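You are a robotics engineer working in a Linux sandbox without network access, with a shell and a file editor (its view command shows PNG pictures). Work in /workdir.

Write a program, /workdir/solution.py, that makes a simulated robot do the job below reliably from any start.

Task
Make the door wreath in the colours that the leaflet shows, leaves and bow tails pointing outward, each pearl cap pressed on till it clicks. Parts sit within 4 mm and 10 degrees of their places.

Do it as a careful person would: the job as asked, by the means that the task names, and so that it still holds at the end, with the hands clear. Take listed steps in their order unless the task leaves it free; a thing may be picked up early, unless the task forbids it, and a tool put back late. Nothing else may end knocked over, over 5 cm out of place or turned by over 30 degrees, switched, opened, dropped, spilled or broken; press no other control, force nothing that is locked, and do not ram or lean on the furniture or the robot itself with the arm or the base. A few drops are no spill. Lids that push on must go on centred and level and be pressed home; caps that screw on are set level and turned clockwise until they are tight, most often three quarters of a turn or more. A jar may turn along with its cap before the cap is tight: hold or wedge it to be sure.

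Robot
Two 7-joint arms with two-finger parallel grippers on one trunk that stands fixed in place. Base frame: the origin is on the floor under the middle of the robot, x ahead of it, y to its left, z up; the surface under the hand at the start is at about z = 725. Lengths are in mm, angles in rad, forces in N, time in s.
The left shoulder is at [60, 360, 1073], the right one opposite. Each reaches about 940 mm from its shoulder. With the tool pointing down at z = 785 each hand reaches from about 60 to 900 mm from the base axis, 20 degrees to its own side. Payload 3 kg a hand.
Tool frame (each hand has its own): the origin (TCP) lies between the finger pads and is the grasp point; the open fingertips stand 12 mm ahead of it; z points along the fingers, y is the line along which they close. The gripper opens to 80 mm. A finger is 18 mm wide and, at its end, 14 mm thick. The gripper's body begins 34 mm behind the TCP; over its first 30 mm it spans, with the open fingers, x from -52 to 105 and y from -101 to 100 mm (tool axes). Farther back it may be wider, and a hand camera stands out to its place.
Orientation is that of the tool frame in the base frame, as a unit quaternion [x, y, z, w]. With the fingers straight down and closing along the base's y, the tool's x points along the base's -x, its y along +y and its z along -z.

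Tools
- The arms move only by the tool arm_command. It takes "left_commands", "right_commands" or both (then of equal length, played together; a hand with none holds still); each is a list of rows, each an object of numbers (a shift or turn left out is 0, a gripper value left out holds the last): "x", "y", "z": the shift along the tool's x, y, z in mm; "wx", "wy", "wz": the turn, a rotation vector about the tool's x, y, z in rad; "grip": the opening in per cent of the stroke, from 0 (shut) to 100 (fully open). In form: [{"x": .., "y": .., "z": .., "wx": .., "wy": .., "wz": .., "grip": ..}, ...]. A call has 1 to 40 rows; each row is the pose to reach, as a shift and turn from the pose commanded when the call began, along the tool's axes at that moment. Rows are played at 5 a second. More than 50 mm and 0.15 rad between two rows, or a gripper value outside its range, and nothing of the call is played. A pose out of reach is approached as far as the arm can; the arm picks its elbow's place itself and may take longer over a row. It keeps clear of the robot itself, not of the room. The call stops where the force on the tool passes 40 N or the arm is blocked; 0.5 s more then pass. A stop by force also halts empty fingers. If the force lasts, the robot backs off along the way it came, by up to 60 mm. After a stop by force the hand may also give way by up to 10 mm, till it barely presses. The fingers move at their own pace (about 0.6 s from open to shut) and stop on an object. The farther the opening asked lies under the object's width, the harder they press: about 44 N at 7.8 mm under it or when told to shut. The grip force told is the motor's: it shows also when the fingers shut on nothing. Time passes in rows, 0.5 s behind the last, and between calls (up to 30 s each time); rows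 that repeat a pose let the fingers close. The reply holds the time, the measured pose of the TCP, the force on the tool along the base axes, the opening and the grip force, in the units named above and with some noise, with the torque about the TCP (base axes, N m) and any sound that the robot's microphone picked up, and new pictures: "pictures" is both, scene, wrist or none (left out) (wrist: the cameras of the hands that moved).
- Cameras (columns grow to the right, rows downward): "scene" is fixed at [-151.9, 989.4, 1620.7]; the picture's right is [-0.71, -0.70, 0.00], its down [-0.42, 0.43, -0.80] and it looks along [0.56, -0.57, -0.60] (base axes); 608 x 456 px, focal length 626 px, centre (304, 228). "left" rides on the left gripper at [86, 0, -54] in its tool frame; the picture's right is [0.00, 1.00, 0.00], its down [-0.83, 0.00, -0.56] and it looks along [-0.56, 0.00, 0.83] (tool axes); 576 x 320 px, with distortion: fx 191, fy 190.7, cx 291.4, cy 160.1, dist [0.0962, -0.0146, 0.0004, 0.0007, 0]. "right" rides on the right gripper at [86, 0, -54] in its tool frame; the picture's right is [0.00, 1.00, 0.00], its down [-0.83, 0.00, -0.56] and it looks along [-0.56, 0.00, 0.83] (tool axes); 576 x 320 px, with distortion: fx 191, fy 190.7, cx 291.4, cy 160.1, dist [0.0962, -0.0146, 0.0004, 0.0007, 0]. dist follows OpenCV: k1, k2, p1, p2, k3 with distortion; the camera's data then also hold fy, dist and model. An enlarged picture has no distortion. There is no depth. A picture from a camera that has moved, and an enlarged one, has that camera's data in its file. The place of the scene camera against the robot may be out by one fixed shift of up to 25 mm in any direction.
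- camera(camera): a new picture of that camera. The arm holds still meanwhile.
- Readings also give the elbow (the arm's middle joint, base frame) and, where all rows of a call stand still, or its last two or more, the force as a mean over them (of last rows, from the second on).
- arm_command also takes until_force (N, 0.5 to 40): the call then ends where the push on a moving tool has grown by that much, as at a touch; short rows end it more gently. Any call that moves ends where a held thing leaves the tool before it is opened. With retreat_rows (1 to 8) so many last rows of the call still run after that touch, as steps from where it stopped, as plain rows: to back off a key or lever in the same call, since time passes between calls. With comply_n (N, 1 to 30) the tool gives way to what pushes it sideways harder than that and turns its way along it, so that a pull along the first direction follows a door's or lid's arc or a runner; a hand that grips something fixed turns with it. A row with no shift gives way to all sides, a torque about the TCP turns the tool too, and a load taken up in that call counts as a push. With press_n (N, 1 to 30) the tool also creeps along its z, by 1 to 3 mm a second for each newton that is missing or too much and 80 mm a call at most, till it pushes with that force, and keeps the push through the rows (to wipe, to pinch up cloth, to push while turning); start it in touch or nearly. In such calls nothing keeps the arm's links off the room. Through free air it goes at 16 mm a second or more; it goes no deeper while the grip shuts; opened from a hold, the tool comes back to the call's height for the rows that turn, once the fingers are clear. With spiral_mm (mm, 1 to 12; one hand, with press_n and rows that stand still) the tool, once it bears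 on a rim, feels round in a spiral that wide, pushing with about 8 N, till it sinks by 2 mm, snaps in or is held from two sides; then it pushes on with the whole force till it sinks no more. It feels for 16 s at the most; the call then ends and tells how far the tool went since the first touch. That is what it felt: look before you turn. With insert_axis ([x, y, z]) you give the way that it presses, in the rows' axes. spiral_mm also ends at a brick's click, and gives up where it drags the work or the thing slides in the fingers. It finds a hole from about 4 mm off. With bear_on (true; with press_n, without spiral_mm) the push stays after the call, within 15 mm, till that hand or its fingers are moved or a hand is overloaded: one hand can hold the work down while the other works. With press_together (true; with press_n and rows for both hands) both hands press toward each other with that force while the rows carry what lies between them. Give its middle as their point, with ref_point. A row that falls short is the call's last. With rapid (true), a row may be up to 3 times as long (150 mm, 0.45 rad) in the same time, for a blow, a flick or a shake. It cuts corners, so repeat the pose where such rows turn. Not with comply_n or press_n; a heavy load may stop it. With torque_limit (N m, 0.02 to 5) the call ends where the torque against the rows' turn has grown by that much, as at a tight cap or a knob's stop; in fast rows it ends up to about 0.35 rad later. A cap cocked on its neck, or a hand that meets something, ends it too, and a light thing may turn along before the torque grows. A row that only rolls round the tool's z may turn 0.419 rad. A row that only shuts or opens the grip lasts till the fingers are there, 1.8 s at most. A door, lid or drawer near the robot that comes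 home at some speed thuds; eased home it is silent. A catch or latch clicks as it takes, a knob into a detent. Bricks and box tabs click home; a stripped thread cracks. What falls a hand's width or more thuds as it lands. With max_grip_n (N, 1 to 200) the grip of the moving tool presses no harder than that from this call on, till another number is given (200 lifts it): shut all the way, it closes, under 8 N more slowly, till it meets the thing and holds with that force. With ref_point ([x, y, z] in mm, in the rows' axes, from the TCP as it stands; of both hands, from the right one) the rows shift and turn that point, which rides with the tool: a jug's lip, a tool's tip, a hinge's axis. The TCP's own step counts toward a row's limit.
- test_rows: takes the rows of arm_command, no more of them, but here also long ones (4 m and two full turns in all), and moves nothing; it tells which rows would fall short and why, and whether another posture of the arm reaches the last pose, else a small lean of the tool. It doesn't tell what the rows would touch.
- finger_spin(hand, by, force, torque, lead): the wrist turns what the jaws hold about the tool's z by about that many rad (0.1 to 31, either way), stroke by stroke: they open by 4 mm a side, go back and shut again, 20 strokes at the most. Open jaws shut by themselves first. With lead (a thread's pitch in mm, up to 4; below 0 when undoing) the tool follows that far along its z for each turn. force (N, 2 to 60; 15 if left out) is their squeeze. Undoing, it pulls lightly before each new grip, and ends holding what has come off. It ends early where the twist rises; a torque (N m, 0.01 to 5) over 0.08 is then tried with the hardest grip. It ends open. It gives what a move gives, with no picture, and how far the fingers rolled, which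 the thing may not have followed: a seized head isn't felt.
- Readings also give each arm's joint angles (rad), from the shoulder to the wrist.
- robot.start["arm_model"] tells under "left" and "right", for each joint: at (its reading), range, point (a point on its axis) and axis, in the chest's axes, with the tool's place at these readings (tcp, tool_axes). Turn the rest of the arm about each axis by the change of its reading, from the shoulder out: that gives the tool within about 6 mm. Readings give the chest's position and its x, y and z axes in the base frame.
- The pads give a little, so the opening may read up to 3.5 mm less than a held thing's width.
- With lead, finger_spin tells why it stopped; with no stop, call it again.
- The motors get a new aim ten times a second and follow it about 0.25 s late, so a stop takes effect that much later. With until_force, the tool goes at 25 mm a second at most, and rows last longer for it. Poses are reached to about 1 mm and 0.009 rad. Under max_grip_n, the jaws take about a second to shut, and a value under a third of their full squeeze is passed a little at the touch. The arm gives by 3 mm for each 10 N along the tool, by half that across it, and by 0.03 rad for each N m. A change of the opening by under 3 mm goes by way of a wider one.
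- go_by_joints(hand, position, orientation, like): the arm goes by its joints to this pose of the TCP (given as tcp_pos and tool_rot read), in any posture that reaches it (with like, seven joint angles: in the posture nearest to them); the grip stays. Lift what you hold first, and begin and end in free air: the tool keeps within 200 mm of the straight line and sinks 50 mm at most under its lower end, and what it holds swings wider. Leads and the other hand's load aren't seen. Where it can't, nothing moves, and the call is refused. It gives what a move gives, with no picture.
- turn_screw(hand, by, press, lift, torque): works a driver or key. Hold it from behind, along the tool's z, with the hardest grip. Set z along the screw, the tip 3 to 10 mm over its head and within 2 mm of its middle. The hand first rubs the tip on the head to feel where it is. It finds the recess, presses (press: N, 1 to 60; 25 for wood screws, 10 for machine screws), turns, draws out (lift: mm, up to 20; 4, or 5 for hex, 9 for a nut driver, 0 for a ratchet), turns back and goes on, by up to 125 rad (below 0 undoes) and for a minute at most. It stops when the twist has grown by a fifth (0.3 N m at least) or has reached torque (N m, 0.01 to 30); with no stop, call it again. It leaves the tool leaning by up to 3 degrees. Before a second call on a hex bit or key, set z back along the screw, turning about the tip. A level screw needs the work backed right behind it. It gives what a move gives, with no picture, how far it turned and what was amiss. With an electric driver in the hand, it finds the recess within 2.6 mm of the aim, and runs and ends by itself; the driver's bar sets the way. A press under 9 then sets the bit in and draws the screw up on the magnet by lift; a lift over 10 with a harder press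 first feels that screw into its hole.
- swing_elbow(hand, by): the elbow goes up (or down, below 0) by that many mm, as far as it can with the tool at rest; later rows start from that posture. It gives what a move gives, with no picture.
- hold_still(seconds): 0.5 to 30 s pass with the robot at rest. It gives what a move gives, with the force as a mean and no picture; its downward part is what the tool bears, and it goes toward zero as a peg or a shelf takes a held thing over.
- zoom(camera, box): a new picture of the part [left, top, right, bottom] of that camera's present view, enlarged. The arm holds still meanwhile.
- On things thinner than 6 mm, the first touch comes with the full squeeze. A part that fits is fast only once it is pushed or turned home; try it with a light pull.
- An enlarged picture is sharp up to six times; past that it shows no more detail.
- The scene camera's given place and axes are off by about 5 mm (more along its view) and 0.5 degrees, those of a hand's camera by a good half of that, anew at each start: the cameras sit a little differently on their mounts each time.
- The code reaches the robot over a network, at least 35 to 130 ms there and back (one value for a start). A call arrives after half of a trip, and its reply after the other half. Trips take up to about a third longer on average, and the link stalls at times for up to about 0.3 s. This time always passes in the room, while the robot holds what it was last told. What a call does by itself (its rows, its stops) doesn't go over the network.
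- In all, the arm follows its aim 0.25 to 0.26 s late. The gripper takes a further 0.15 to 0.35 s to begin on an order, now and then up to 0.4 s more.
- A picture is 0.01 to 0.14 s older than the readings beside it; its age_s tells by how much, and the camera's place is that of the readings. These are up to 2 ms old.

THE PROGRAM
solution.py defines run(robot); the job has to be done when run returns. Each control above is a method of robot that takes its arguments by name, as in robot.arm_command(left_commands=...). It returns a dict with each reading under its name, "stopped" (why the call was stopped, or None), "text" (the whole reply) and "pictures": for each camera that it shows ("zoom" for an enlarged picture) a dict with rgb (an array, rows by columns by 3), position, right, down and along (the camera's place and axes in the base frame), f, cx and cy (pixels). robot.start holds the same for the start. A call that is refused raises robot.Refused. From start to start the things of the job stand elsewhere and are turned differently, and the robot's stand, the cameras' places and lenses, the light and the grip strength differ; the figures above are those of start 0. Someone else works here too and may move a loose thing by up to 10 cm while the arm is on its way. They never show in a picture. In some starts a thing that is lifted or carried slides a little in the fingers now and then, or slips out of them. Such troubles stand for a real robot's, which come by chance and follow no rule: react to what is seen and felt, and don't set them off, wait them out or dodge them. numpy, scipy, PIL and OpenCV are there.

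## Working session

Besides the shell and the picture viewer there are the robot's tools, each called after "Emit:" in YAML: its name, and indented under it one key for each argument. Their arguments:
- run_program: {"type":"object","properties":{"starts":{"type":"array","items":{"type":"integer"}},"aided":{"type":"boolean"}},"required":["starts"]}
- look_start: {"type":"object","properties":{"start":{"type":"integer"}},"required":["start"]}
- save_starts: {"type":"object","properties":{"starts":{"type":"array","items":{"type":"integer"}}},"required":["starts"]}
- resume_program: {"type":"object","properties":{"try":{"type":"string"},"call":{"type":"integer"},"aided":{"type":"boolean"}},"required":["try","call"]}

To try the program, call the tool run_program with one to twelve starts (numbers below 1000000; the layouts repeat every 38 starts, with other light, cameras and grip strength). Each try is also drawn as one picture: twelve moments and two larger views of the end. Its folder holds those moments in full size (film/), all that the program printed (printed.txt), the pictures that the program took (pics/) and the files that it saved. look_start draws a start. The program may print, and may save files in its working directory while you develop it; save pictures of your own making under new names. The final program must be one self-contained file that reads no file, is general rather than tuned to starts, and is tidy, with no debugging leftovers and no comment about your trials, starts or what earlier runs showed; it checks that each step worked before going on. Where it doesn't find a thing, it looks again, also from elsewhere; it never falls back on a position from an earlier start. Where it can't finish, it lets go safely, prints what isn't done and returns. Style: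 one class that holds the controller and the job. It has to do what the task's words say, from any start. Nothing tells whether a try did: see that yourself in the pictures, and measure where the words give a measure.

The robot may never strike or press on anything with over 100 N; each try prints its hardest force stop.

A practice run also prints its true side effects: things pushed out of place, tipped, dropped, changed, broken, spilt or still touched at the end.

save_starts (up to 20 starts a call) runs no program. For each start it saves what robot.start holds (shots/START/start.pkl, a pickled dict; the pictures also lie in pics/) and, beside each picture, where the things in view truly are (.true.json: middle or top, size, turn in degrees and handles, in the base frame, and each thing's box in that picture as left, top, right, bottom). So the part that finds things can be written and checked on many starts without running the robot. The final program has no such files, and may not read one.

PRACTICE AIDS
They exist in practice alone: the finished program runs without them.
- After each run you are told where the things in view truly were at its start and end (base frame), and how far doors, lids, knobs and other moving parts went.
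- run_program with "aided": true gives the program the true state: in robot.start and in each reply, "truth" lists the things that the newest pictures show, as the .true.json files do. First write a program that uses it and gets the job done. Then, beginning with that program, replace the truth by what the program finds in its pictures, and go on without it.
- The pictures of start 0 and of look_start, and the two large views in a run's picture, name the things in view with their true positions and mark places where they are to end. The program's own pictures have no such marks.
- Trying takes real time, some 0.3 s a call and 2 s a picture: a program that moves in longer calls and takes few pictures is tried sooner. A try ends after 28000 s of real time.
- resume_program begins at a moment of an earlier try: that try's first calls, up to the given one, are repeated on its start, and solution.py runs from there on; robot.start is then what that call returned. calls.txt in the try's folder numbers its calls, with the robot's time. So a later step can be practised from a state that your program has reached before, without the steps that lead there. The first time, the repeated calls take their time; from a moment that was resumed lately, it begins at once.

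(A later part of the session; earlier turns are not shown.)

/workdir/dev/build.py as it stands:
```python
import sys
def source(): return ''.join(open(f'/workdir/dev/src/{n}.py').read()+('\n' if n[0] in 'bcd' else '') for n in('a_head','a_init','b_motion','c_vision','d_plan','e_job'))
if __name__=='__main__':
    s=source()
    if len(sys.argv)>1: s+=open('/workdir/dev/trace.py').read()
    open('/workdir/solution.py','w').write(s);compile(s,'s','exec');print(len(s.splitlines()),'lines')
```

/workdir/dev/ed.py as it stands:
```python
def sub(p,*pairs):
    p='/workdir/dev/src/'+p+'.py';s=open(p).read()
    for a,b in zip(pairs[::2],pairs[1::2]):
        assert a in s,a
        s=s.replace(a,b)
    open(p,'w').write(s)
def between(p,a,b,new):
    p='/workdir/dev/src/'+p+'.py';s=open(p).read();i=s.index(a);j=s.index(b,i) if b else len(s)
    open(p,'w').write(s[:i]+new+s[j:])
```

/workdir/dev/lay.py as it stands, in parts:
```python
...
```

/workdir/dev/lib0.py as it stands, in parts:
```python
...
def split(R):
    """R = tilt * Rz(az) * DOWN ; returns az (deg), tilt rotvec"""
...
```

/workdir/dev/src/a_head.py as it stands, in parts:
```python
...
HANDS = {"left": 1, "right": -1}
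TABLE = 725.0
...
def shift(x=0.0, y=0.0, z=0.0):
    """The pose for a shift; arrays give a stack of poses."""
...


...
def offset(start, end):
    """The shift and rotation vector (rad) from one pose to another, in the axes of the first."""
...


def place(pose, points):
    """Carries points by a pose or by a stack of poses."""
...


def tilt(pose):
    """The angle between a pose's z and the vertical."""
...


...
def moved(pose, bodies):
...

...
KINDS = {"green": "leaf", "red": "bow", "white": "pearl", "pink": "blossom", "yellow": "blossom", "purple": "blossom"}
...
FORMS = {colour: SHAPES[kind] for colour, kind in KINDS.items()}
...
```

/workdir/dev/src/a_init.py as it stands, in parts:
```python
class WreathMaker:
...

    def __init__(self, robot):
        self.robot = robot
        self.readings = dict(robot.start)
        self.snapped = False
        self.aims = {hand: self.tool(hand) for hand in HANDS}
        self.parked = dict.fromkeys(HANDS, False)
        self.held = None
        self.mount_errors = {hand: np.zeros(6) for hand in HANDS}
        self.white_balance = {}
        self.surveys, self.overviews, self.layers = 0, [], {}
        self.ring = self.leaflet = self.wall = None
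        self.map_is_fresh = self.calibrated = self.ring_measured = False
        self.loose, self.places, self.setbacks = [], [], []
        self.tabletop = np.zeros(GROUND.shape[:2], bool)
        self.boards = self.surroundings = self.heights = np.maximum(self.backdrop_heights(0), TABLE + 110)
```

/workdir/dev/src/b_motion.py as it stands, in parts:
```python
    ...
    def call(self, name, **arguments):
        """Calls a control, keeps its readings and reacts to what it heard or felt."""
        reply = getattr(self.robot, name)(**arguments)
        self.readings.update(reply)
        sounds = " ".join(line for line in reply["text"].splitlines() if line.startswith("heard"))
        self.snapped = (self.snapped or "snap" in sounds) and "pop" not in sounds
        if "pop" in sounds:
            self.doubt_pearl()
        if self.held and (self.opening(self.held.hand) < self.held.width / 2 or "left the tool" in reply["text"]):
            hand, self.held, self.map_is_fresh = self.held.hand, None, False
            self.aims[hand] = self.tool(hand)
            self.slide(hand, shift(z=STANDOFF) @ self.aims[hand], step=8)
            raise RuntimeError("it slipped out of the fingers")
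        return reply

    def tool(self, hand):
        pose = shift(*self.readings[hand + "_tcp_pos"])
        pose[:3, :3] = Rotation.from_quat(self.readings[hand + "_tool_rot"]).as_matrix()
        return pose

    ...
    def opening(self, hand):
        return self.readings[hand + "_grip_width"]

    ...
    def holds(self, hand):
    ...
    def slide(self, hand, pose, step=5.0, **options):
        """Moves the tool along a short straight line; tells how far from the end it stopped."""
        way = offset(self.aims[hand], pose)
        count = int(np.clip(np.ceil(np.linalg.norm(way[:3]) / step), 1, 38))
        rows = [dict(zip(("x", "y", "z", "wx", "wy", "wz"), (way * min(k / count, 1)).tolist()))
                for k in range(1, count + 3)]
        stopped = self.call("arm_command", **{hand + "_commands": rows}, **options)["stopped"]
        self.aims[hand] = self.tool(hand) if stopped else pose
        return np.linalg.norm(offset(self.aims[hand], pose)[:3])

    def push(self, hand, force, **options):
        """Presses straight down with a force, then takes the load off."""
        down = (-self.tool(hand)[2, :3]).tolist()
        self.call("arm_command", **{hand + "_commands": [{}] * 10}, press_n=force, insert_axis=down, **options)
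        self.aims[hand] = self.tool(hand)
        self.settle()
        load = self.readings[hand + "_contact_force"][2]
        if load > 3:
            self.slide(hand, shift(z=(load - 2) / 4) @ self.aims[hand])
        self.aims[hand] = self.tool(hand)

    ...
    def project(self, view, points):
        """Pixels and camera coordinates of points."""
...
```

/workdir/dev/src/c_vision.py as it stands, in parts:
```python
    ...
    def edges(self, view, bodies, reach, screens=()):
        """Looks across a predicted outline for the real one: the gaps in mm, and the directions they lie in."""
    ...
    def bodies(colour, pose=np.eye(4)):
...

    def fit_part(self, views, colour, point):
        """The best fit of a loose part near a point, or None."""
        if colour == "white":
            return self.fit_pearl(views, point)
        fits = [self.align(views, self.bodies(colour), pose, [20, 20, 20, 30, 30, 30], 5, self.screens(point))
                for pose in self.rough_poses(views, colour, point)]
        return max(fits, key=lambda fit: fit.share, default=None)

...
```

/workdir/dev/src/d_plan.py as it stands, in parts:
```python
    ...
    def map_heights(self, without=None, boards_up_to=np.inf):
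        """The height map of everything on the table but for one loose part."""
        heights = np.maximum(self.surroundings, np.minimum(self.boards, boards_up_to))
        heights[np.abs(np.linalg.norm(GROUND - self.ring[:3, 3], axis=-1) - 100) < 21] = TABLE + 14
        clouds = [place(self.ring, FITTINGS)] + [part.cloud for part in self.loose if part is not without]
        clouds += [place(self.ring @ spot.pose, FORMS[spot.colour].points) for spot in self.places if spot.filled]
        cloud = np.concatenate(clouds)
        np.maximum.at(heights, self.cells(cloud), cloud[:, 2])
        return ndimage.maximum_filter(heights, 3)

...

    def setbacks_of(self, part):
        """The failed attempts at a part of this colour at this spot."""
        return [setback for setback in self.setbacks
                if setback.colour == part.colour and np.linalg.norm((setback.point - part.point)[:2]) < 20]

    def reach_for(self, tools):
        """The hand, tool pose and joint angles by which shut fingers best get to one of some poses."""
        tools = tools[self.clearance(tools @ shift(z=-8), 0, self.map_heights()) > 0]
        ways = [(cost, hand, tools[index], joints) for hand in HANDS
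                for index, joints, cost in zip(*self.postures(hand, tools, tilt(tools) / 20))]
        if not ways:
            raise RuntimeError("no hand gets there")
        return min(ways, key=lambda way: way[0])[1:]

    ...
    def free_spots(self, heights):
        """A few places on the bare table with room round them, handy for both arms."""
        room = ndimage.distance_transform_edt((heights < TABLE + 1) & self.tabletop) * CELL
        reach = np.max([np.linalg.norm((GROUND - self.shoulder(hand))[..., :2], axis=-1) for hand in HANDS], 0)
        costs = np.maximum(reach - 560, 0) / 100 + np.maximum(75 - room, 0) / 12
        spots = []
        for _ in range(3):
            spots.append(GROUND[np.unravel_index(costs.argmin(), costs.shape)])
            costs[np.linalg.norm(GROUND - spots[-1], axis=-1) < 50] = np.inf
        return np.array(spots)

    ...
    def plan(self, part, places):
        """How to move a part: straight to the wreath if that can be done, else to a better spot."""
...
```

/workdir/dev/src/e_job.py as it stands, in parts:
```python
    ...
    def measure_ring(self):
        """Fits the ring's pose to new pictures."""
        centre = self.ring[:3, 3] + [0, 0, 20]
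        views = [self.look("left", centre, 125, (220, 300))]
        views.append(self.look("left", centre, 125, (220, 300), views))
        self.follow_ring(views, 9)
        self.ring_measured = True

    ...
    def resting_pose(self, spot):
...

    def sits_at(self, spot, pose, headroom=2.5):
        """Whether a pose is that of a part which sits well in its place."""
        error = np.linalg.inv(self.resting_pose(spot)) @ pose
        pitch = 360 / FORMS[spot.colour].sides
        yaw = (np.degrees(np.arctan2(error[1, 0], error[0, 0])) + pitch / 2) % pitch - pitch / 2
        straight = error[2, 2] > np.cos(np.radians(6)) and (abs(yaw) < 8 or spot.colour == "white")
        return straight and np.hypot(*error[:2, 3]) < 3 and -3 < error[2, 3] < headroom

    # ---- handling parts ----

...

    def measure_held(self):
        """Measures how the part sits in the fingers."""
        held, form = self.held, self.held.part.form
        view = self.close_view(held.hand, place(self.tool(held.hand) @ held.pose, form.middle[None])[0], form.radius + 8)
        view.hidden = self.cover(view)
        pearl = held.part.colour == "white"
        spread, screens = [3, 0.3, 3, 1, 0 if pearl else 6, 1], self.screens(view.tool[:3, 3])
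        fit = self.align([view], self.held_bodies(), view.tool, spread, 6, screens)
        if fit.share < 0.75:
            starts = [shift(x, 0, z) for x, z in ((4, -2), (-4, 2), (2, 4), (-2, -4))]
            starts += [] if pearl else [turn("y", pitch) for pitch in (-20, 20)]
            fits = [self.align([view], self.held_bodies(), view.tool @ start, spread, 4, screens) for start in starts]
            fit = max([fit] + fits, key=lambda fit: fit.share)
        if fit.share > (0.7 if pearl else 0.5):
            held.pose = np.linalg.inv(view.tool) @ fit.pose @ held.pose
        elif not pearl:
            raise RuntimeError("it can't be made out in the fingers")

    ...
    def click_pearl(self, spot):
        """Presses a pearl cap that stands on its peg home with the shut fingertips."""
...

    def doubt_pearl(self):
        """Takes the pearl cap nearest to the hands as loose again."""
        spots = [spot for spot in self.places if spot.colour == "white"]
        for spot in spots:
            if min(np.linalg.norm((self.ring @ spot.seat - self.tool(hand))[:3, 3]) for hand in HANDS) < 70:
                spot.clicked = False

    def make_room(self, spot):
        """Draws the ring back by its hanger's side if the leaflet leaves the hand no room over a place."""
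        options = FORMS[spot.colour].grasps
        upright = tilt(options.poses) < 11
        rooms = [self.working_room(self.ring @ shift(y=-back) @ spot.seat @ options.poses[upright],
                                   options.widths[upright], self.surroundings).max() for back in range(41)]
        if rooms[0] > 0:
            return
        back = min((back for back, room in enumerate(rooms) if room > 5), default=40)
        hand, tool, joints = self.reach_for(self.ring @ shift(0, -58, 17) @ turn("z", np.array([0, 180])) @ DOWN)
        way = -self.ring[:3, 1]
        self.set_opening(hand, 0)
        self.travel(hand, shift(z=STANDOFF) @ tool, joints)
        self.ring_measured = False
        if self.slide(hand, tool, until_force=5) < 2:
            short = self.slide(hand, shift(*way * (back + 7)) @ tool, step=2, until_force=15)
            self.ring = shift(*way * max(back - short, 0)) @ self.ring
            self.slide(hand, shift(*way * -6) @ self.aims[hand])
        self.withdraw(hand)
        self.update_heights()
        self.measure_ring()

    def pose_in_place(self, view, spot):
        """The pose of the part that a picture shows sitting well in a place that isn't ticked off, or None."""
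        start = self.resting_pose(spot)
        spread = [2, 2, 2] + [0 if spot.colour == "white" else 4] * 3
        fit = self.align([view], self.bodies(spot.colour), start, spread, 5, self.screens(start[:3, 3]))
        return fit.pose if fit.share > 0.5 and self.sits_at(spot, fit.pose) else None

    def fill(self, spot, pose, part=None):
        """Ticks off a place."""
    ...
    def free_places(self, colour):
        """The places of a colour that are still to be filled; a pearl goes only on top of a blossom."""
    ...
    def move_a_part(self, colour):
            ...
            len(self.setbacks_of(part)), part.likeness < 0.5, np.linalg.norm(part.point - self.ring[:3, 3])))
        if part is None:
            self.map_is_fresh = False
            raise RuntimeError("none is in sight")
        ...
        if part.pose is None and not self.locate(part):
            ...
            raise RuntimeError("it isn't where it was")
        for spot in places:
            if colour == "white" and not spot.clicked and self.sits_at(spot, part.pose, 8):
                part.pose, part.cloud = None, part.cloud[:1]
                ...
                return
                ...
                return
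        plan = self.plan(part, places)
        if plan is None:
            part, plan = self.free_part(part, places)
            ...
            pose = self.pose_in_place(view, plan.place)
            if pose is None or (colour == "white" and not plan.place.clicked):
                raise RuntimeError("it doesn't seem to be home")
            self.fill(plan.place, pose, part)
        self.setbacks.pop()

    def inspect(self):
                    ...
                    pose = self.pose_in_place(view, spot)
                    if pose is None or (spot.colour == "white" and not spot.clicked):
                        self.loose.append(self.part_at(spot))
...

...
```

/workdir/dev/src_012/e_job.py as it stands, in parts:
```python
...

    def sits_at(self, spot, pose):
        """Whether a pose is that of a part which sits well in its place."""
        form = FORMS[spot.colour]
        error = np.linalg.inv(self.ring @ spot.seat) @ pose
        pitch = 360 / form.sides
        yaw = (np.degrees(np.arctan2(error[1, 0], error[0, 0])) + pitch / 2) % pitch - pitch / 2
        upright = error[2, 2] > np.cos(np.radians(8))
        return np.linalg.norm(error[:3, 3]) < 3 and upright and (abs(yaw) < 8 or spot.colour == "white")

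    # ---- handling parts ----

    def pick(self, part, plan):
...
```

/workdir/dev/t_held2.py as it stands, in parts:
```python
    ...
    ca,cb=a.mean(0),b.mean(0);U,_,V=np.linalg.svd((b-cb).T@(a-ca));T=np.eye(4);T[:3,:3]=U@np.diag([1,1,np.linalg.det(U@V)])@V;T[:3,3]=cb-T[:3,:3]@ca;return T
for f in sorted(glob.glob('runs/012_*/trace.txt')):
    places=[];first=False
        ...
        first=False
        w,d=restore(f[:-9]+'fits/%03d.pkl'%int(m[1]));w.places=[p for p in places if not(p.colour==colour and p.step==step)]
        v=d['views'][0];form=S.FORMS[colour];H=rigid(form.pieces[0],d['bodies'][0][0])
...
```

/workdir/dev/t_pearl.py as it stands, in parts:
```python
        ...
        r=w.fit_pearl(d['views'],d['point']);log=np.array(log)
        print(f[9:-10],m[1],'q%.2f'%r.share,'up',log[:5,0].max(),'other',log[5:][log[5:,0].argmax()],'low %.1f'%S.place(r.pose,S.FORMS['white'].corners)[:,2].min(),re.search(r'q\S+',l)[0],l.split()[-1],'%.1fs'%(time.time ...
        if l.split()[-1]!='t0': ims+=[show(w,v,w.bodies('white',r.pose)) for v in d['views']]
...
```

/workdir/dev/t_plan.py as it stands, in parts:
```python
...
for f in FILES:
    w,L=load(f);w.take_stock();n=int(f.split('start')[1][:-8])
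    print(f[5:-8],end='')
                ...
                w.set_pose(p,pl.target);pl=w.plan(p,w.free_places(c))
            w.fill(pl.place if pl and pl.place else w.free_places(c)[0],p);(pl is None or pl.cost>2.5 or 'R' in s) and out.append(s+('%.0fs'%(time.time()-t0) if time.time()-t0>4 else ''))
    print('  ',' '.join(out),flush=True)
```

```bash
cd /workdir && cat > dev/e3.py <<'E'
from ed import *
sub('d_plan','tools @ shift(z=-8), 0','tools @ shift(z=-10), 0')
between('e_job','    def sits_at(','    # ---- handling','''    def sits_at(self, spot, pose):
        """Whether a pose is that of a part which sits well in its place; for a pearl cap, the click tells the rest."""
        error = np.linalg.inv(self.resting_pose(spot)) @ pose
        aside, high, lean = np.hypot(*error[:2, 3]), error[2, 3], np.degrees(np.arccos(min(error[2, 2], 1)))
        if spot.colour == "white":
            return aside < 5 and -3 < high < 8 and lean < 35
        pitch = 360 / FORMS[spot.colour].sides
        yaw = (np.degrees(np.arctan2(error[1, 0], error[0, 0])) + pitch / 2) % pitch - pitch / 2
        return aside < 3 and abs(high) < 2.8 and lean < 6 and abs(yaw) < 8

''')
between('e_job','''        for spot in places:
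            if colour == "white" and not''','''        plan = self.plan(part, places)
''','''        spot = next((spot for spot in places if self.sits_at(spot, part.pose)), None)
        if spot is None:
            self.carry(part, places)
        elif colour == "white" and not spot.clicked:
            part.pose = None
            self.click_pearl(spot)
        else:
            self.fill(spot, part.pose, part)
        self.setbacks.pop()

    def carry(self, part, places):
        """Picks a part up, takes it to a place on the wreath or to a better spot, and looks whether it is home."""
''')
sub('e_job','''            if pose is None or (colour == "white" and not plan.place.clicked):
                raise RuntimeError("it doesn't seem to be home")
            self.fill(plan.place, pose, part)
        self.setbacks.pop()
''','''            if pose is None:
                raise RuntimeError("it doesn't seem to be home")
            self.fill(plan.place, pose, part)
''',
'''                    if pose is None or (spot.colour == "white" and not spot.clicked):''','''                    if pose is None:''',
'''        return fit.pose if fit.share > 0.5 and self.sits_at(spot, fit.pose) else None''',
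'''        fast = spot.clicked or spot.colour != "white"
        return fit.pose if fast and fit.share > 0.5 and self.sits_at(spot, fit.pose) else None''',
'''        if rooms[0] > 0:
            return
        back = min((back for back, room in enumerate(rooms) if room > 5), default=40)
''','''        if rooms[0] > 0 or max(rooms) <= 0:
            return
        back = np.argmax(np.minimum(rooms, 5))
''')
between('e_job','    def doubt_pearl(','    def make_room','''    def doubt_pearls(self):
        """Takes the pearl caps near the hands as no longer clicked home."""
        for spot in self.places:
            if min(np.linalg.norm((self.ring @ spot.seat - self.tool(hand))[:3, 3]) for hand in HANDS) < 70:
                spot.clicked = False

''')
sub('b_motion','self.doubt_pearl()','self.doubt_pearls()')
s=open('/workdir/dev/t_plan.py').read().replace('w.free_places(c)[0],p);','w.free_places(c)[0],w.ring@(pl.place if pl and pl.place else w.free_places(c)[0]).seat,p);')
open('/workdir/dev/t_plan.py','w').write(s)
E
python dev/e3.py && cat > dev/trace.py <<'E'


# ---- development trace ----
import pickle, time, os, sys, traceback
np.set_printoptions(suppress=True, precision=1, linewidth=220)
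_T = open('trace.txt', 'w'); _S = Record(n=0, truth=[], k=0, t0=time.process_time(), rng=np.random.default_rng(), inject=0.0); os.makedirs('fits', exist_ok=True)
def _t(*a): print(*a, file=_T, flush=True)
def _p(T): return '%s y%.0f t%.0f' % (T[:3, 3], np.degrees(np.arctan2(T[1, 0], T[0, 0])), np.degrees(np.arccos(np.clip(T[2, 2], -1, 1))))
def _d(a, b): o = offset(a, b); return np.r_[o[:3], np.degrees(o[3:])]
def _wrap(name):
    def deco(f):
        old = getattr(WreathMaker, name); setattr(WreathMaker, name, lambda self, *a, **k: f(old, self, *a, **k))
    return deco
class _Robot:
    def __init__(self, robot): self._r = robot; self.start = robot.start; self.Refused = robot.Refused
    def __getattr__(self, name):
        def f(**k):
            _S.n += 1; w = _S.w
            try: r = getattr(self._r, name)(**k)
            except Exception as e: _t('  #%d' % _S.n, name, 'REFUSED', e); raise
            if 'truth' in r and r['truth']: _S.truth = r['truth']
            h = k.get('hand') or ('left' if 'left_commands' in k else 'right' if 'right_commands' in k else None)
            heard = [l for l in r['text'].splitlines() if 'heard' in l]
            who = [f.name for f in traceback.extract_stack() if f.name not in ('<lambda>', '_', 'call', 'f')][-2:]
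            if who[0] == 'push' and not h: h = _S.h
            _S.h = h
            if name == 'arm_command' or r['stopped'] or heard or (h and w.holds(h)):
                if h: _t('  #%d' % _S.n, '/'.join(who), h[0], np.array(r[h + '_tcp_pos']), 'F', np.array(r[h + '_contact_force']), 'w', r[h + '_grip_width'], r['stopped'] or '', *heard)
                else: _t('  #%d' % _S.n, name, *heard)
            if 'press_n' in k: _t('     dt %.1f' % (r['clock'] - w.readings['clock']), [l for l in r['text'].splitlines() if not l.startswith(('left_', 'right_', 'clock', 'chest', 'heard'))])
            return r
        return f
@_wrap('__init__')
def _(old, self, robot): _S.w = self; old(self, _Robot(robot))
def _overlay(self, views, bodies, pose, tag, screens=()):
    ims = []
    for v in views[-3:]:
        im = v.rgb.copy(); e = self.edges(v, moved(pose, bodies), 1.5, screens)
        for p, f, g in zip(self.project(v, e.points)[0], e.found, e.gaps): cv2.circle(im, tuple(int(round(x)) for x in p), 1, (0, 255, 255) if f and abs(g) < .7 else (255, 0, 255), -1)
        ims.append(im)
    _S.k += 1; cv2.imwrite('fits/%03d_%s.jpg' % (_S.k, tag), np.hstack(ims)[:, :, ::-1])
def _dump(self, views, **k):
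    vs = [Record(**{**{a: b for a, b in vars(v).items() if a not in ('scores', 'rgb', 'hidden')}, 'png': cv2.imencode('.png', v.rgb)[1], 'hid': np.packbits(v.hidden)}) for v in views]
    pickle.dump({**dict(views=vs, wb=self.white_balance, me=self.mount_errors, ring=self.ring, places=self.places, truth=_S.truth), **k}, open('fits/%03d.pkl' % _S.k, 'wb'))
def _truth(colour, pose):
    pts = FORMS[colour].corners; mid = place(pose, ((pts.min(0) + pts.max(0)) / 2)[None])[0]
    ts = sorted([t for t in _S.truth if np.linalg.norm(mid - t['centre']) < 15 and KINDS[colour] in t['name']], key=lambda t: np.linalg.norm(mid - t['centre']))
    return ' truth-fit %s y%s t%s' % (ts[0]['centre'] - mid, ts[0]['yaw'], ts[0]['tilt']) if ts else ''
@_wrap('align')
def _(old, self, views, bodies, pose, spread, reach=5.0, screens=()):
    r = old(self, views, bodies, pose, spread, reach, screens); who = sys._getframe(2).f_code.co_name
    if who not in ('fit_part', 'fit_pearl', '<listcomp>'):
        _overlay(self, views, bodies, r.pose, who, screens); _dump(self, views, bodies=bodies, pose=pose, spread=spread, reach=reach, screens=screens)
        _t('  fit', _S.k, who, 'q%.2f' % r.share, _d(pose, r.pose), _truth(bodies[0][1], r.pose @ self.held.pose if who == 'measure_held' else r.pose) if who != 'follow_ring' else '')
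    return r
@_wrap('measure_held')
def _(old, self):
    old(self)
    if _S.inject and getattr(self.held, 'tested', 0) == 0 and _S.rng.random() < _S.inject:
        a = _S.rng.uniform(0, 6.28); d = _S.rng.uniform(2, 3.5) * np.array([np.cos(a), np.sin(a)]); self.held.pose = shift(*d) @ self.held.pose; _t('  INJECT', d)
    self.held.tested = 1
@_wrap('fit_part')
def _(old, self, views, colour, point):
    r = old(self, views, colour, point); _overlay(self, views, self.bodies(colour), shift(*point) if r is None else r.pose, 'locate'); _dump(self, views, colour=colour, point=point)
    _t('  fit', _S.k, 'locate', colour, point, 'q%.2f' % (r.share if r else 0), *(() if r is None else (_p(r.pose), 'low %.1f' % place(r.pose, FORMS[colour].corners)[:, 2].min(), _truth(colour, r.pose))))
    return r
@_wrap('plan')
def _(old, self, part, places):
    r = old(self, part, places)
    if r is None or r.place is None or r.cost > 3: pickle.dump({k: v for k, v in vars(self).items() if k in ('ring', 'places', 'boards', 'surroundings', 'tabletop', 'leaflet', 'wall', 'setbacks')} | dict(loose=[Record(**{a: b for a, b in vars(p).items() if a not in ('views', 'form')}, me=p is part) for p in self.loose]), open('fits/%03d_plan.pkl' % _S.k, 'wb'))
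    _t('PLAN', '#%d' % _S.n, part.colour, 'NONE' if r is None else '%s to %s cost %.1f w %.0f tilt %.0f/%.0f grasp %s target %s' % (r.hand, r.place.step if r.place else 'RELAY', r.cost, r.width, tilt(part.pose @ r.grasp), tilt(r.target @ r.grasp), _p(r.grasp), _p(r.target)))
    return r
@_wrap('take_stock')
def _(old, self):
    old(self); _t('STOCK #%d' % _S.n, _p(self.ring), 'leaflet', _p(self.leaflet), 'wall', None if self.wall is None else _p(self.wall), [sum(p.colour == c for p in self.loose) for c in KINDS], *[self.mount_errors[h] * [1, 1, 1, 57, 57, 57] for h in HANDS])
    _S.k += 1; _dump(self, self.overviews, leaflet=self.leaflet, wall=self.wall)
    im = np.repeat(np.clip((self.map_heights() - TABLE) * 5, 0, 255).astype(np.uint8)[..., None], 3, 2); cv2.imwrite('fits/%03d_map.png' % _S.k, im[::-1, ::-1])
@_wrap('attempt')
def _(old, self, name, *actions):
    def act():
        try:
            for action in actions: action()
        except Exception as e: _t('TROUBLE #%d' % _S.n, name + ':', e, [f.name for f in traceback.extract_tb(e.__traceback__) if f.name not in ('<lambda>', '_', 'act', 'f')]); raise
    r = old(self, name, act); _t('-- #%d' % _S.n, name, r, 'clock %.0f cpu %.0f' % (self.readings['clock'], time.process_time() - _S.t0)); return r
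E
cat > dev/sm.py <<'E'
import sys,re,glob
def summary(d):
    out=[];cur='';notable=False
    for l in open(d+'/trace.txt'):
        l=l.rstrip()
        if l.startswith('STOCK'): cur+=' SURVEY'
        elif l.startswith('PLAN'):
            m=re.match(r'PLAN (#\d+) (\w+) (\w)\w+ to (\S+) cost (\S+) w (\d+) tilt (\S+)',l)
            cur+=' %s %s%s'%m.group(1,3,4)+(' c%s t%s'%m.group(5,7) if float(m[5])>2 else '') if m else ' NONE'
        elif l.startswith('  fit'):
            m=re.match(r'  fit (\d+) (\w+).* q(\d\.\d\d)',l);k={'locate':'L','pick':'P','measure_held':'H','follow_ring':'R','pose_in_place':'C'}.get(m[2],m[2])
            v=re.search(r'q\d\.\d\d \[([^\]]*)\]',l);big=v and k in'HRC' and max(abs(float(x)) for x in v[1].split()[:3])
            if float(m[3])<.6 or big and big>2.5: cur+=' %s%s:%s'%(k,m[1],m[3][1:])+('/%.1f'%big if big and big>2.5 else '')
        elif 'INJECT' in l: cur+=' INJ'
        elif 'insert/swing' in l: cur+=' i'
        elif 'insert/push' in l: cur+='p'+('*' if 'snap' in l else '')
        elif 'click_pearl/push' in l: cur+=' CLICK'+('*' if 'snap' in l else '')
        elif 'make_room/set_op' in l: cur+=' PULL'
        elif l.startswith('TROUBLE'): cur+=' !'+re.sub(r' [a-z ]+:','',l[8:].split(' [')[0],count=1)[:70]
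        elif 'heard' in l: cur+='*' if 'snap' in l else ' <%s>'%l.split('heard')[-1][2:22]
        elif l.startswith('--'):
            m=re.match(r'-- #\d+ (\w+) .*(True|False)',l);out.append(m[1][:3]+cur);cur='';last=l
    return out,last
if __name__=='__main__':
    for a in sys.argv[1:]:
        for d in sorted(glob.glob('/workdir/runs/'+a.replace('/','_start')+('' if '/' in a else '_*'))):
            out,last=summary(d);plain=[l for l in out if re.fullmatch(r'(\w{3} #\d+ [lr]-?\d (i|ip\*|i\*)|get SURVEY SURVEY|che|cle)',l)]
            print(d[14:],len(plain),'plain;',last[3:]);print(' | '.join(l for l in out if l not in plain))
E
python dev/build.py dev && time python dev/t_plan.py 2>&1 | cut -c1-330
```

```text
1575 lines
import 1.2814996242523193 {'leaf': 1166, 'bow': 440, 'blossom': 1104, 'pearl': 4968}
010_start20   g:rR(8.2,25/25)r-1(0.4,18/5)
010_start23   g:r-5(3.5,25/10) g:r-3(5.3,33/25) p:l-2(3.0,25/25)
010_start5   w:l4(3.9,25/25)
011_start1   g:r1(4.8,30/20)
011_start11   
011_start19   g:r-5(3.5,7/30) y:lR(5.2,25/25)l-4(0.1,0/0)
011_start27   g:rR(3.1,12/12)l3(0.4,18/5) r:rR(7.7,10/10)l0(0.1,0/0)
011_start30   g:NONE[ 891. -121.  736.]
011_start34   g:r-3(3.4,25/10)
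011_start35   g:rR(6.6,25/25)l3(0.4,18/5) g:rR(2.9,2/2)l-3(0.7,18/5)
011_start9   g:rR(3.6,17/17)l-5(0.4,18/5)
real	4m18.689s
user	3m56.952s
sys	0m24.635s
```

```bash
cd /workdir; ls; ls dev dev/src; wc -l dev/src/*; cat dev/src/a_head.py dev/src/a_init.py
```

```text
dev
pics
runs
shots
solution.py
start0
dev:
build.py
col.py
collect.py
e1.py
e2.py
e3.py
ed.py
fit0.py
fitbow.py
fitleaf.py
fitpearl.py
he13.npy
he13left.npy
he13right.npy
kin0.py
lay.py
lib0.py
lib1.py
m1.png
m2.png
meas.py
meas2.py
mont.py
off.py
ov.py
ringba.py
ringba2.py
ringba3.py
sm.py
sol010.py
src
src_012
t1.py
t_floor.py
t_held.py
t_held2.py
t_hover.py
t_leaf.py
t_map.py
t_part.py
t_pearl.py
t_plan.py
tr.sh
trace.py

dev/src:
a_head.py
a_init.py
b_motion.py
c_vision.py
d_plan.py
e_job.py
  257 dev/src/a_head.py
   21 dev/src/a_init.py
  273 dev/src/b_motion.py
  371 dev/src/c_vision.py
  152 dev/src/d_plan.py
  414 dev/src/e_job.py
 1488 total
"""Assembles the door wreath that the leaflet shows.

The hand cameras survey the table and are calibrated on the ring. Each part is then located by
fitting its outline in close-up pictures, gripped, measured again in the hand, set into its place
under a force limit and checked. A part that no hand can take straight to its place is first put
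down the right way up where both hands reach it.

Lengths are in mm, angles in degrees unless said otherwise, and poses are 4 x 4 matrices.
"""
from types import SimpleNamespace as Record

import cv2
import numpy as np
from scipy import ndimage
from scipy.spatial import ConvexHull, cKDTree
from scipy.spatial.transform import Rotation

HANDS = {"left": 1, "right": -1}
TABLE = 725.0
BOARD = 8.0
CELL = 2.0
PLAY = 12.0
STANDOFF = 45.0
HOVER = 35.0
MAP_X = np.arange(220.0, 1180.0, CELL)
MAP_Y = np.arange(-760.0, 960.0, CELL)


def shift(x=0.0, y=0.0, z=0.0):
    """The pose for a shift; arrays give a stack of poses."""
    steps = np.stack(np.broadcast_arrays(x, y, z), -1)
    pose = np.tile(np.eye(4), steps.shape[:-1] + (1, 1))
    pose[..., :3, 3] = steps
    return pose


def turn(axes, *degrees):
    """The pose for some turns about named axes; arrays give a stack of poses."""
    angles = np.stack(np.broadcast_arrays(*degrees), -1)
    pose = np.tile(np.eye(4), (angles.size // len(axes), 1, 1))
    pose[:, :3, :3] = Rotation.from_euler(axes, angles.reshape(-1, len(axes)), degrees=True).as_matrix()
    return pose.reshape(angles.shape[:-1] + (4, 4))


def twist(step):
    """The pose for a shift and a rotation vector (rad)."""
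    pose = shift(*step[:3])
    pose[:3, :3] = Rotation.from_rotvec(step[3:]).as_matrix()
    return pose


def offset(start, end):
    """The shift and rotation vector (rad) from one pose to another, in the axes of the first."""
    step = np.linalg.inv(start) @ end
    return np.r_[step[:3, 3], Rotation.from_matrix(step[:3, :3]).as_rotvec()]


def place(pose, points):
    """Carries points by a pose or by a stack of poses."""
    return points @ np.swapaxes(pose[..., :3, :3], -1, -2) + pose[..., None, :3, 3]


def tilt(pose):
    """The angle between a pose's z and the vertical."""
    return np.degrees(np.arccos(np.minimum(np.abs(pose[..., 2, 2]), 1.0)))


def grid(*ranges):
    """All combinations of some values, one to a row."""
    return np.stack(np.meshgrid(*ranges), -1).reshape(-1, len(ranges)).astype(float)


def block(width, depth, bottom, top):
    return grid([-width / 2, width / 2], [-depth / 2, depth / 2], [bottom, top])


def rounded(points, radius):
    """The convex body that surrounds the points at a distance."""
    ways = grid([-1, 0, 1], [-1, 0, 1], [-1, 0, 1])
    ways = ways / np.maximum(np.linalg.norm(ways, axis=1, keepdims=True), 1.0)
    cloud = (points[:, None] + radius * ways).reshape(-1, 3)
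    return cloud[ConvexHull(cloud).vertices]


def lathe(*profile, sides=20):
    angles = np.arange(sides) * 2 * np.pi / sides
    return np.array([(r * np.cos(a), r * np.sin(a), z) for r, z in profile for a in angles])


def blade(length, stations, widths, thickness, cup=0.0, bend=0.0):
    """A leaf or petal along y: a pad with round edges."""
    points = []
    for station, width in zip(stations, widths):
        inset = thickness / 2
        along = min(station * length, length - inset)
        sag = cup * width ** 2 / 64 + bend * station ** 2
        points += [(side * max(width - inset, 0.1), along, sag) for side in (-1, 1)]
    return rounded(np.array(points), thickness / 2)


def tab(width, depth):
    return np.r_[block(width, depth, -9.6, 1), block(width - 2.6, depth - 2.6, -12, -11)]


def filled(pieces, step=2.0):
    """Points all over and inside some convex pieces."""
    points = list(pieces)
    for piece in pieces:
        cloud = grid(*[np.arange(low + 0.3, high, step) for low, high in zip(piece.min(0), piece.max(0))])
        faces = ConvexHull(piece).equations
        points.append(cloud[(cloud @ faces[:, :3].T + faces[:, 3]).max(1) < 0])
    return np.concatenate(points)


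def spread_out(points, count):
    """Some of the points, as far from each other as can be."""
    chosen = [0]
    while len(chosen) < count:
        chosen.append(np.linalg.norm(points[:, None] - points[chosen], axis=2).min(1).argmax())
    return points[chosen]


def shape(pieces, middle, hollow=(), marks=(), **figures):
    """A part: convex pieces with z up and y outward as it sits on the wreath, and the figures for handling it.

    marks: other outlines on it. rest: its pose on a table. seat: the height of its origin on the wreath.
    droop: how far it sags there. entry: how far over its seat it meets its socket or peg.
    sides: how many turns about z leave it the same. force: the grip.
    """
    solid = spread_out(np.concatenate(pieces), 60)
    corners = np.concatenate([solid, *hollow])
    pieces = pieces + list(hollow)
    points = filled(pieces)
    return Record(pieces=pieces, corners=corners, solid=np.arange(len(corners)) < len(solid), points=points,
                  tree=cKDTree(points), middle=np.array(middle, float), marks=list(marks),
                  radius=np.linalg.norm(corners - middle, axis=1).max(), **figures)


def grasps(form, azimuths, width, height, sideways, depths):
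    """Tool poses in a part's frame that grip it across its faces at some height and touch it nowhere else.

    Depths (best first) tell how far the fingertips reach past that height.
    """
    pitches = np.r_[-180:-45:10, -45:50:5, 50:180:10]
    azimuth, pitch, side, rank = grid(azimuths, pitches, sideways, range(len(depths))).T
    poses = shift(z=height) @ turn("ZY", azimuth, pitch) @ DOWN @ shift(side, 0, np.take(depths, rank.astype(int)) - 12)
    free = np.ones(len(poses), bool)
    for closing in azimuths:
        wide = form.points[np.abs(form.points @ turn("z", closing)[:3, 1]) > width / 2 + 2]
        seen = place(np.linalg.inv(poses[azimuth == closing]), wide)
        free[azimuth == closing] = ~((np.abs(seen[..., 0]) < 10.2) & (seen[..., 2] < 13.2)).any(1)
    return Record(poses=poses[free], widths=np.full(free.sum(), width), costs=((side / 6) ** 2 + 0.15 * rank ** 2)[free])


def leaf_shape():
    leaf = blade(38.1, (0, 0.15, 0.35, 0.55, 0.75, 0.9, 1), (2.7, 6.1, 8.4, 8.5, 6.9, 4.6, 2.2), 5.4)
    blades = [place(shift(2 * side, 5, 2.5) @ turn("ZX", -19.6 * side, 5.7), leaf) for side in (-1, 1)]
    form = shape([rounded(block(8.2, 8.1, 3, 15.2), 3), tab(10.2, 6.2)] + blades, (0, 13, 5),
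                 rest=turn("x", -22.6), seat=25.4, droop=7, entry=12.0, sides=1, force=40)
    form.grasps = grasps(form, range(0, 360, 90), 14.2, 9.1, range(-9, 10, 3), (5.5, 3, 0.5))
    return form


def bow_shape():
    tail = [(-0.8, 7), (8.8, 7), (24.3, 39.9), (11.9, 46.1)]
    loop = [(9, 0.5), (22, 11.3), (25.6, 13.4), (28.7, 11.3), (30.1, 7.8), (30.9, 2.5)]
    tails = [np.array([(side * x, y, z) for x, y in tail for z in (0.9, 1.7)]) for side in (-1, 1)]
    loops = [np.array([(side * x, k * y, z) for x, y in loop for k in (-1, 1) for z in (0.7, 13)]) for side in (-1, 1)]
    form = shape([rounded(block(12.6, 10.7, 2.6, 15.0), 2.6), tab(14, 8)] + tails, (0, 6, 5), loops,
                 rest=np.eye(4), seat=25.8, droop=0, entry=12.0, sides=1, force=40)
    form.grasps = grasps(form, (0, 180), 15.9, 8.8, range(-6, 7, 3), (4, 1.5, -1))
    return form


def blossom_shape():
    petal = blade(21.6, (0, 0.25, 0.45, 0.62, 0.78, 0.92, 1), (2.9, 8, 9.7, 9, 7.3, 4.3, 2), 4.7, -2.4, -3.3)
    petals = [place(turn("z", 60 * k) @ shift(0, 10, 1.1) @ turn("x", 45.7), petal) for k in range(6)]
    form = shape([lathe((11.4, 0), (11.4, 9.9))] + [np.maximum(points, [-99, -99, 0]) for points in petals], (0, 0, 8),
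                 rest=np.eye(4), seat=13.8, droop=0, entry=17.7, sides=6, force=20)
    form.grasps = grasps(form, range(30, 390, 60), 51.5, 14, [0], (9, 6, 3, 0))
    return form


def pearl_shape():
    profile = (7.5, 0), (8.5, 2), (9.3, 4.5), (9.3, 7), (8.9, 10), (8.1, 13), (6.8, 15), (4.9, 16.6), (2, 18)
    marks = [(lathe((7.5, 0)), "face"), (lathe((4.1, -0.2)), "hole")]
    form = shape([lathe(*profile, sides=24)], (0, 0, 8), marks=marks,
                 rest=np.eye(4), seat=24.9, droop=0, entry=6.6, sides=6, force=40)
    form.grasps = grasps(form, range(0, 360, 30), 18.4, 7.5, (-4, 0, 4), (1.5, 4.5, -2))
    return form


def gripper_shape():
    """Points on the shut gripper, the way each goes as it opens, and how far each has to stay over things."""
    tip = np.r_[grid(np.linspace(-9, 9, 5), np.linspace(0, 14.5, 4), [11.6]),
                grid([-9, 9], np.linspace(0, 16, 4), [6, 0, -8]), grid([-10.5, 0, 10.5], [19, 27], [-22])]
    body = np.r_[grid([-21, 0, 21], np.linspace(-100, 100, 17), [-34]),
                 grid([-23, 23], np.linspace(-100, 100, 11), [-60, -95]),
                 grid([-30, -41, -52], [-20, -7, 7, 20], [-41]), grid([-52], [-20, 0, 20], [-60, -80]),
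                 [(x, y, z) for x, z in ((90, -46), (100, -57), (110, -69), (72, -58), (92, -84), (50, -78))
                  for y in (-14, 0, 14)],
                 lathe((48, -107), (55, -170), sides=10), grid([-20, 20], [-90], [-107, -135])]
    counts = len(tip), len(tip), len(body)
    return Record(points=np.r_[tip, tip * [1, -1, 1], body], margins=np.repeat([1.0, 1.0, 6.0], counts),
                  travel=np.repeat([[0, 0.5, 0], [0, -0.5, 0], [0, 0, 0]], counts, 0))


def finger_pieces(opening):
    half = opening / 2
    pad = grid([-9.5, 9.5], [half - 0.5, half + 16.5], [-7, 12])
    stem = np.r_[grid([-9.5, 9.5], [half + 2, half + 17], [-7]), grid([-11, 11], [half + 4, half + 28], [-23, -34])]
    return [pad, stem, pad * [1, -1, 1], stem * [1, -1, 1], block(44, 200, -45, -34)]


def fitting(step):
    """The pose on the ring of a socket or peg, counted from the bow's socket, with y outward."""
    return turn("z", step * 360 / 14) @ shift(0, 100, 0)


def holder(kind, step):
    """The socket or the length of peg that takes a part, as (convex piece, colour) in the ring's frame."""
    piece, colour = HOLDERS[kind]
    return place(fitting(step), piece), colour


def moved(pose, bodies):
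    return [(place(pose, piece), colour) for piece, colour in bodies]


def loose_part(colour, point, cloud, likeness):
    """A part that seems to lie at a point; its pose is known only once it has been looked at closely."""
    return Record(colour=colour, form=FORMS[colour], point=point, cloud=cloud, likeness=likeness, pose=None)


DOWN = turn("y", 180)
MOUNT = shift(86.3, 0, -54.4) @ turn("YZ", -34.22, 90)
GRIPPER = gripper_shape()
GROUND = np.stack(np.meshgrid(MAP_X, MAP_Y, [TABLE], indexing="ij"), -1)[:, :, 0]
LEAFLET = Record(width=430.0, length=310.0, lean=30.0, depth=170.0)
HANGER = place(shift(0, -132), block(34, 30, 0, 14))
SOCKETS = (1, -1, 3, -3, 5, -5)
PEGS = (2, -2, 4, -4, 6, -6)
HUES = {"green": (95, 175, 0.28), "purple": (243, 305, 0.2), "pink": (315, 347.5, 0.26), "red": (348, 364, 0.36),
        "yellow": (32, 60, 0.72), "wood": (18, 50, 0.28)}
KINDS = {"green": "leaf", "red": "bow", "white": "pearl", "pink": "blossom", "yellow": "blossom", "purple": "blossom"}
LOOKS = [*KINDS, "face", "hole"]
REVERSAL = {"white": 0.5, "face": 1.0, "hole": 1.0}
HOLDERS = {"leaf": (block(16.3, 12.5, 14, 25.3), "green"), "bow": (block(21, 15, 14, 25.5), "red"),
           "blossom": (lathe((4.1, 14), (4.1, 24.5), (3.6, 25), sides=12), "white"),
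           "pearl": (lathe((3, 24), (3, 30.7), (2.2, 31.5), sides=12), "white")}
STEPS = {"leaf": SOCKETS, "blossom": PEGS, "pearl": PEGS, "bow": (0,)}
BARE_RING = [holder(kind, step) for kind in STEPS for step in STEPS[kind]]
FITTINGS = filled([piece for piece, _ in BARE_RING] + [HANGER])
SHAPES = {"leaf": leaf_shape(), "bow": bow_shape(), "blossom": blossom_shape(), "pearl": pearl_shape()}
FORMS = {colour: SHAPES[kind] for colour, kind in KINDS.items()}
LEANS = [(pitch, 0) for pitch in (0, -25, -55, 25, 90, -110, -165, 145)]
LEANS += [(pitch, side * roll) for pitch, roll in ((-15, 35), (20, 60), (20, 90), (0, 135)) for side in (-1, 1)]


class WreathMaker:
    """The robot's controller and the job."""

    def __init__(self, robot):
        self.robot = robot
        self.readings = dict(robot.start)
        self.snapped = False
        self.aims = {hand: self.tool(hand) for hand in HANDS}
        self.parked = dict.fromkeys(HANDS, False)
        self.held = None
        self.mount_errors = {hand: np.zeros(6) for hand in HANDS}
        self.white_balance = {}
        self.surveys, self.overviews, self.layers = 0, [], {}
        self.ring = self.leaflet = self.wall = None
        self.map_is_fresh = self.calibrated = self.ring_measured = False
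        self.loose, self.places, self.setbacks = [], [], []
        self.tabletop = np.zeros(GROUND.shape[:2], bool)
        self.boards = self.surroundings = self.heights = np.maximum(self.backdrop_heights(0), TABLE + 110)
```

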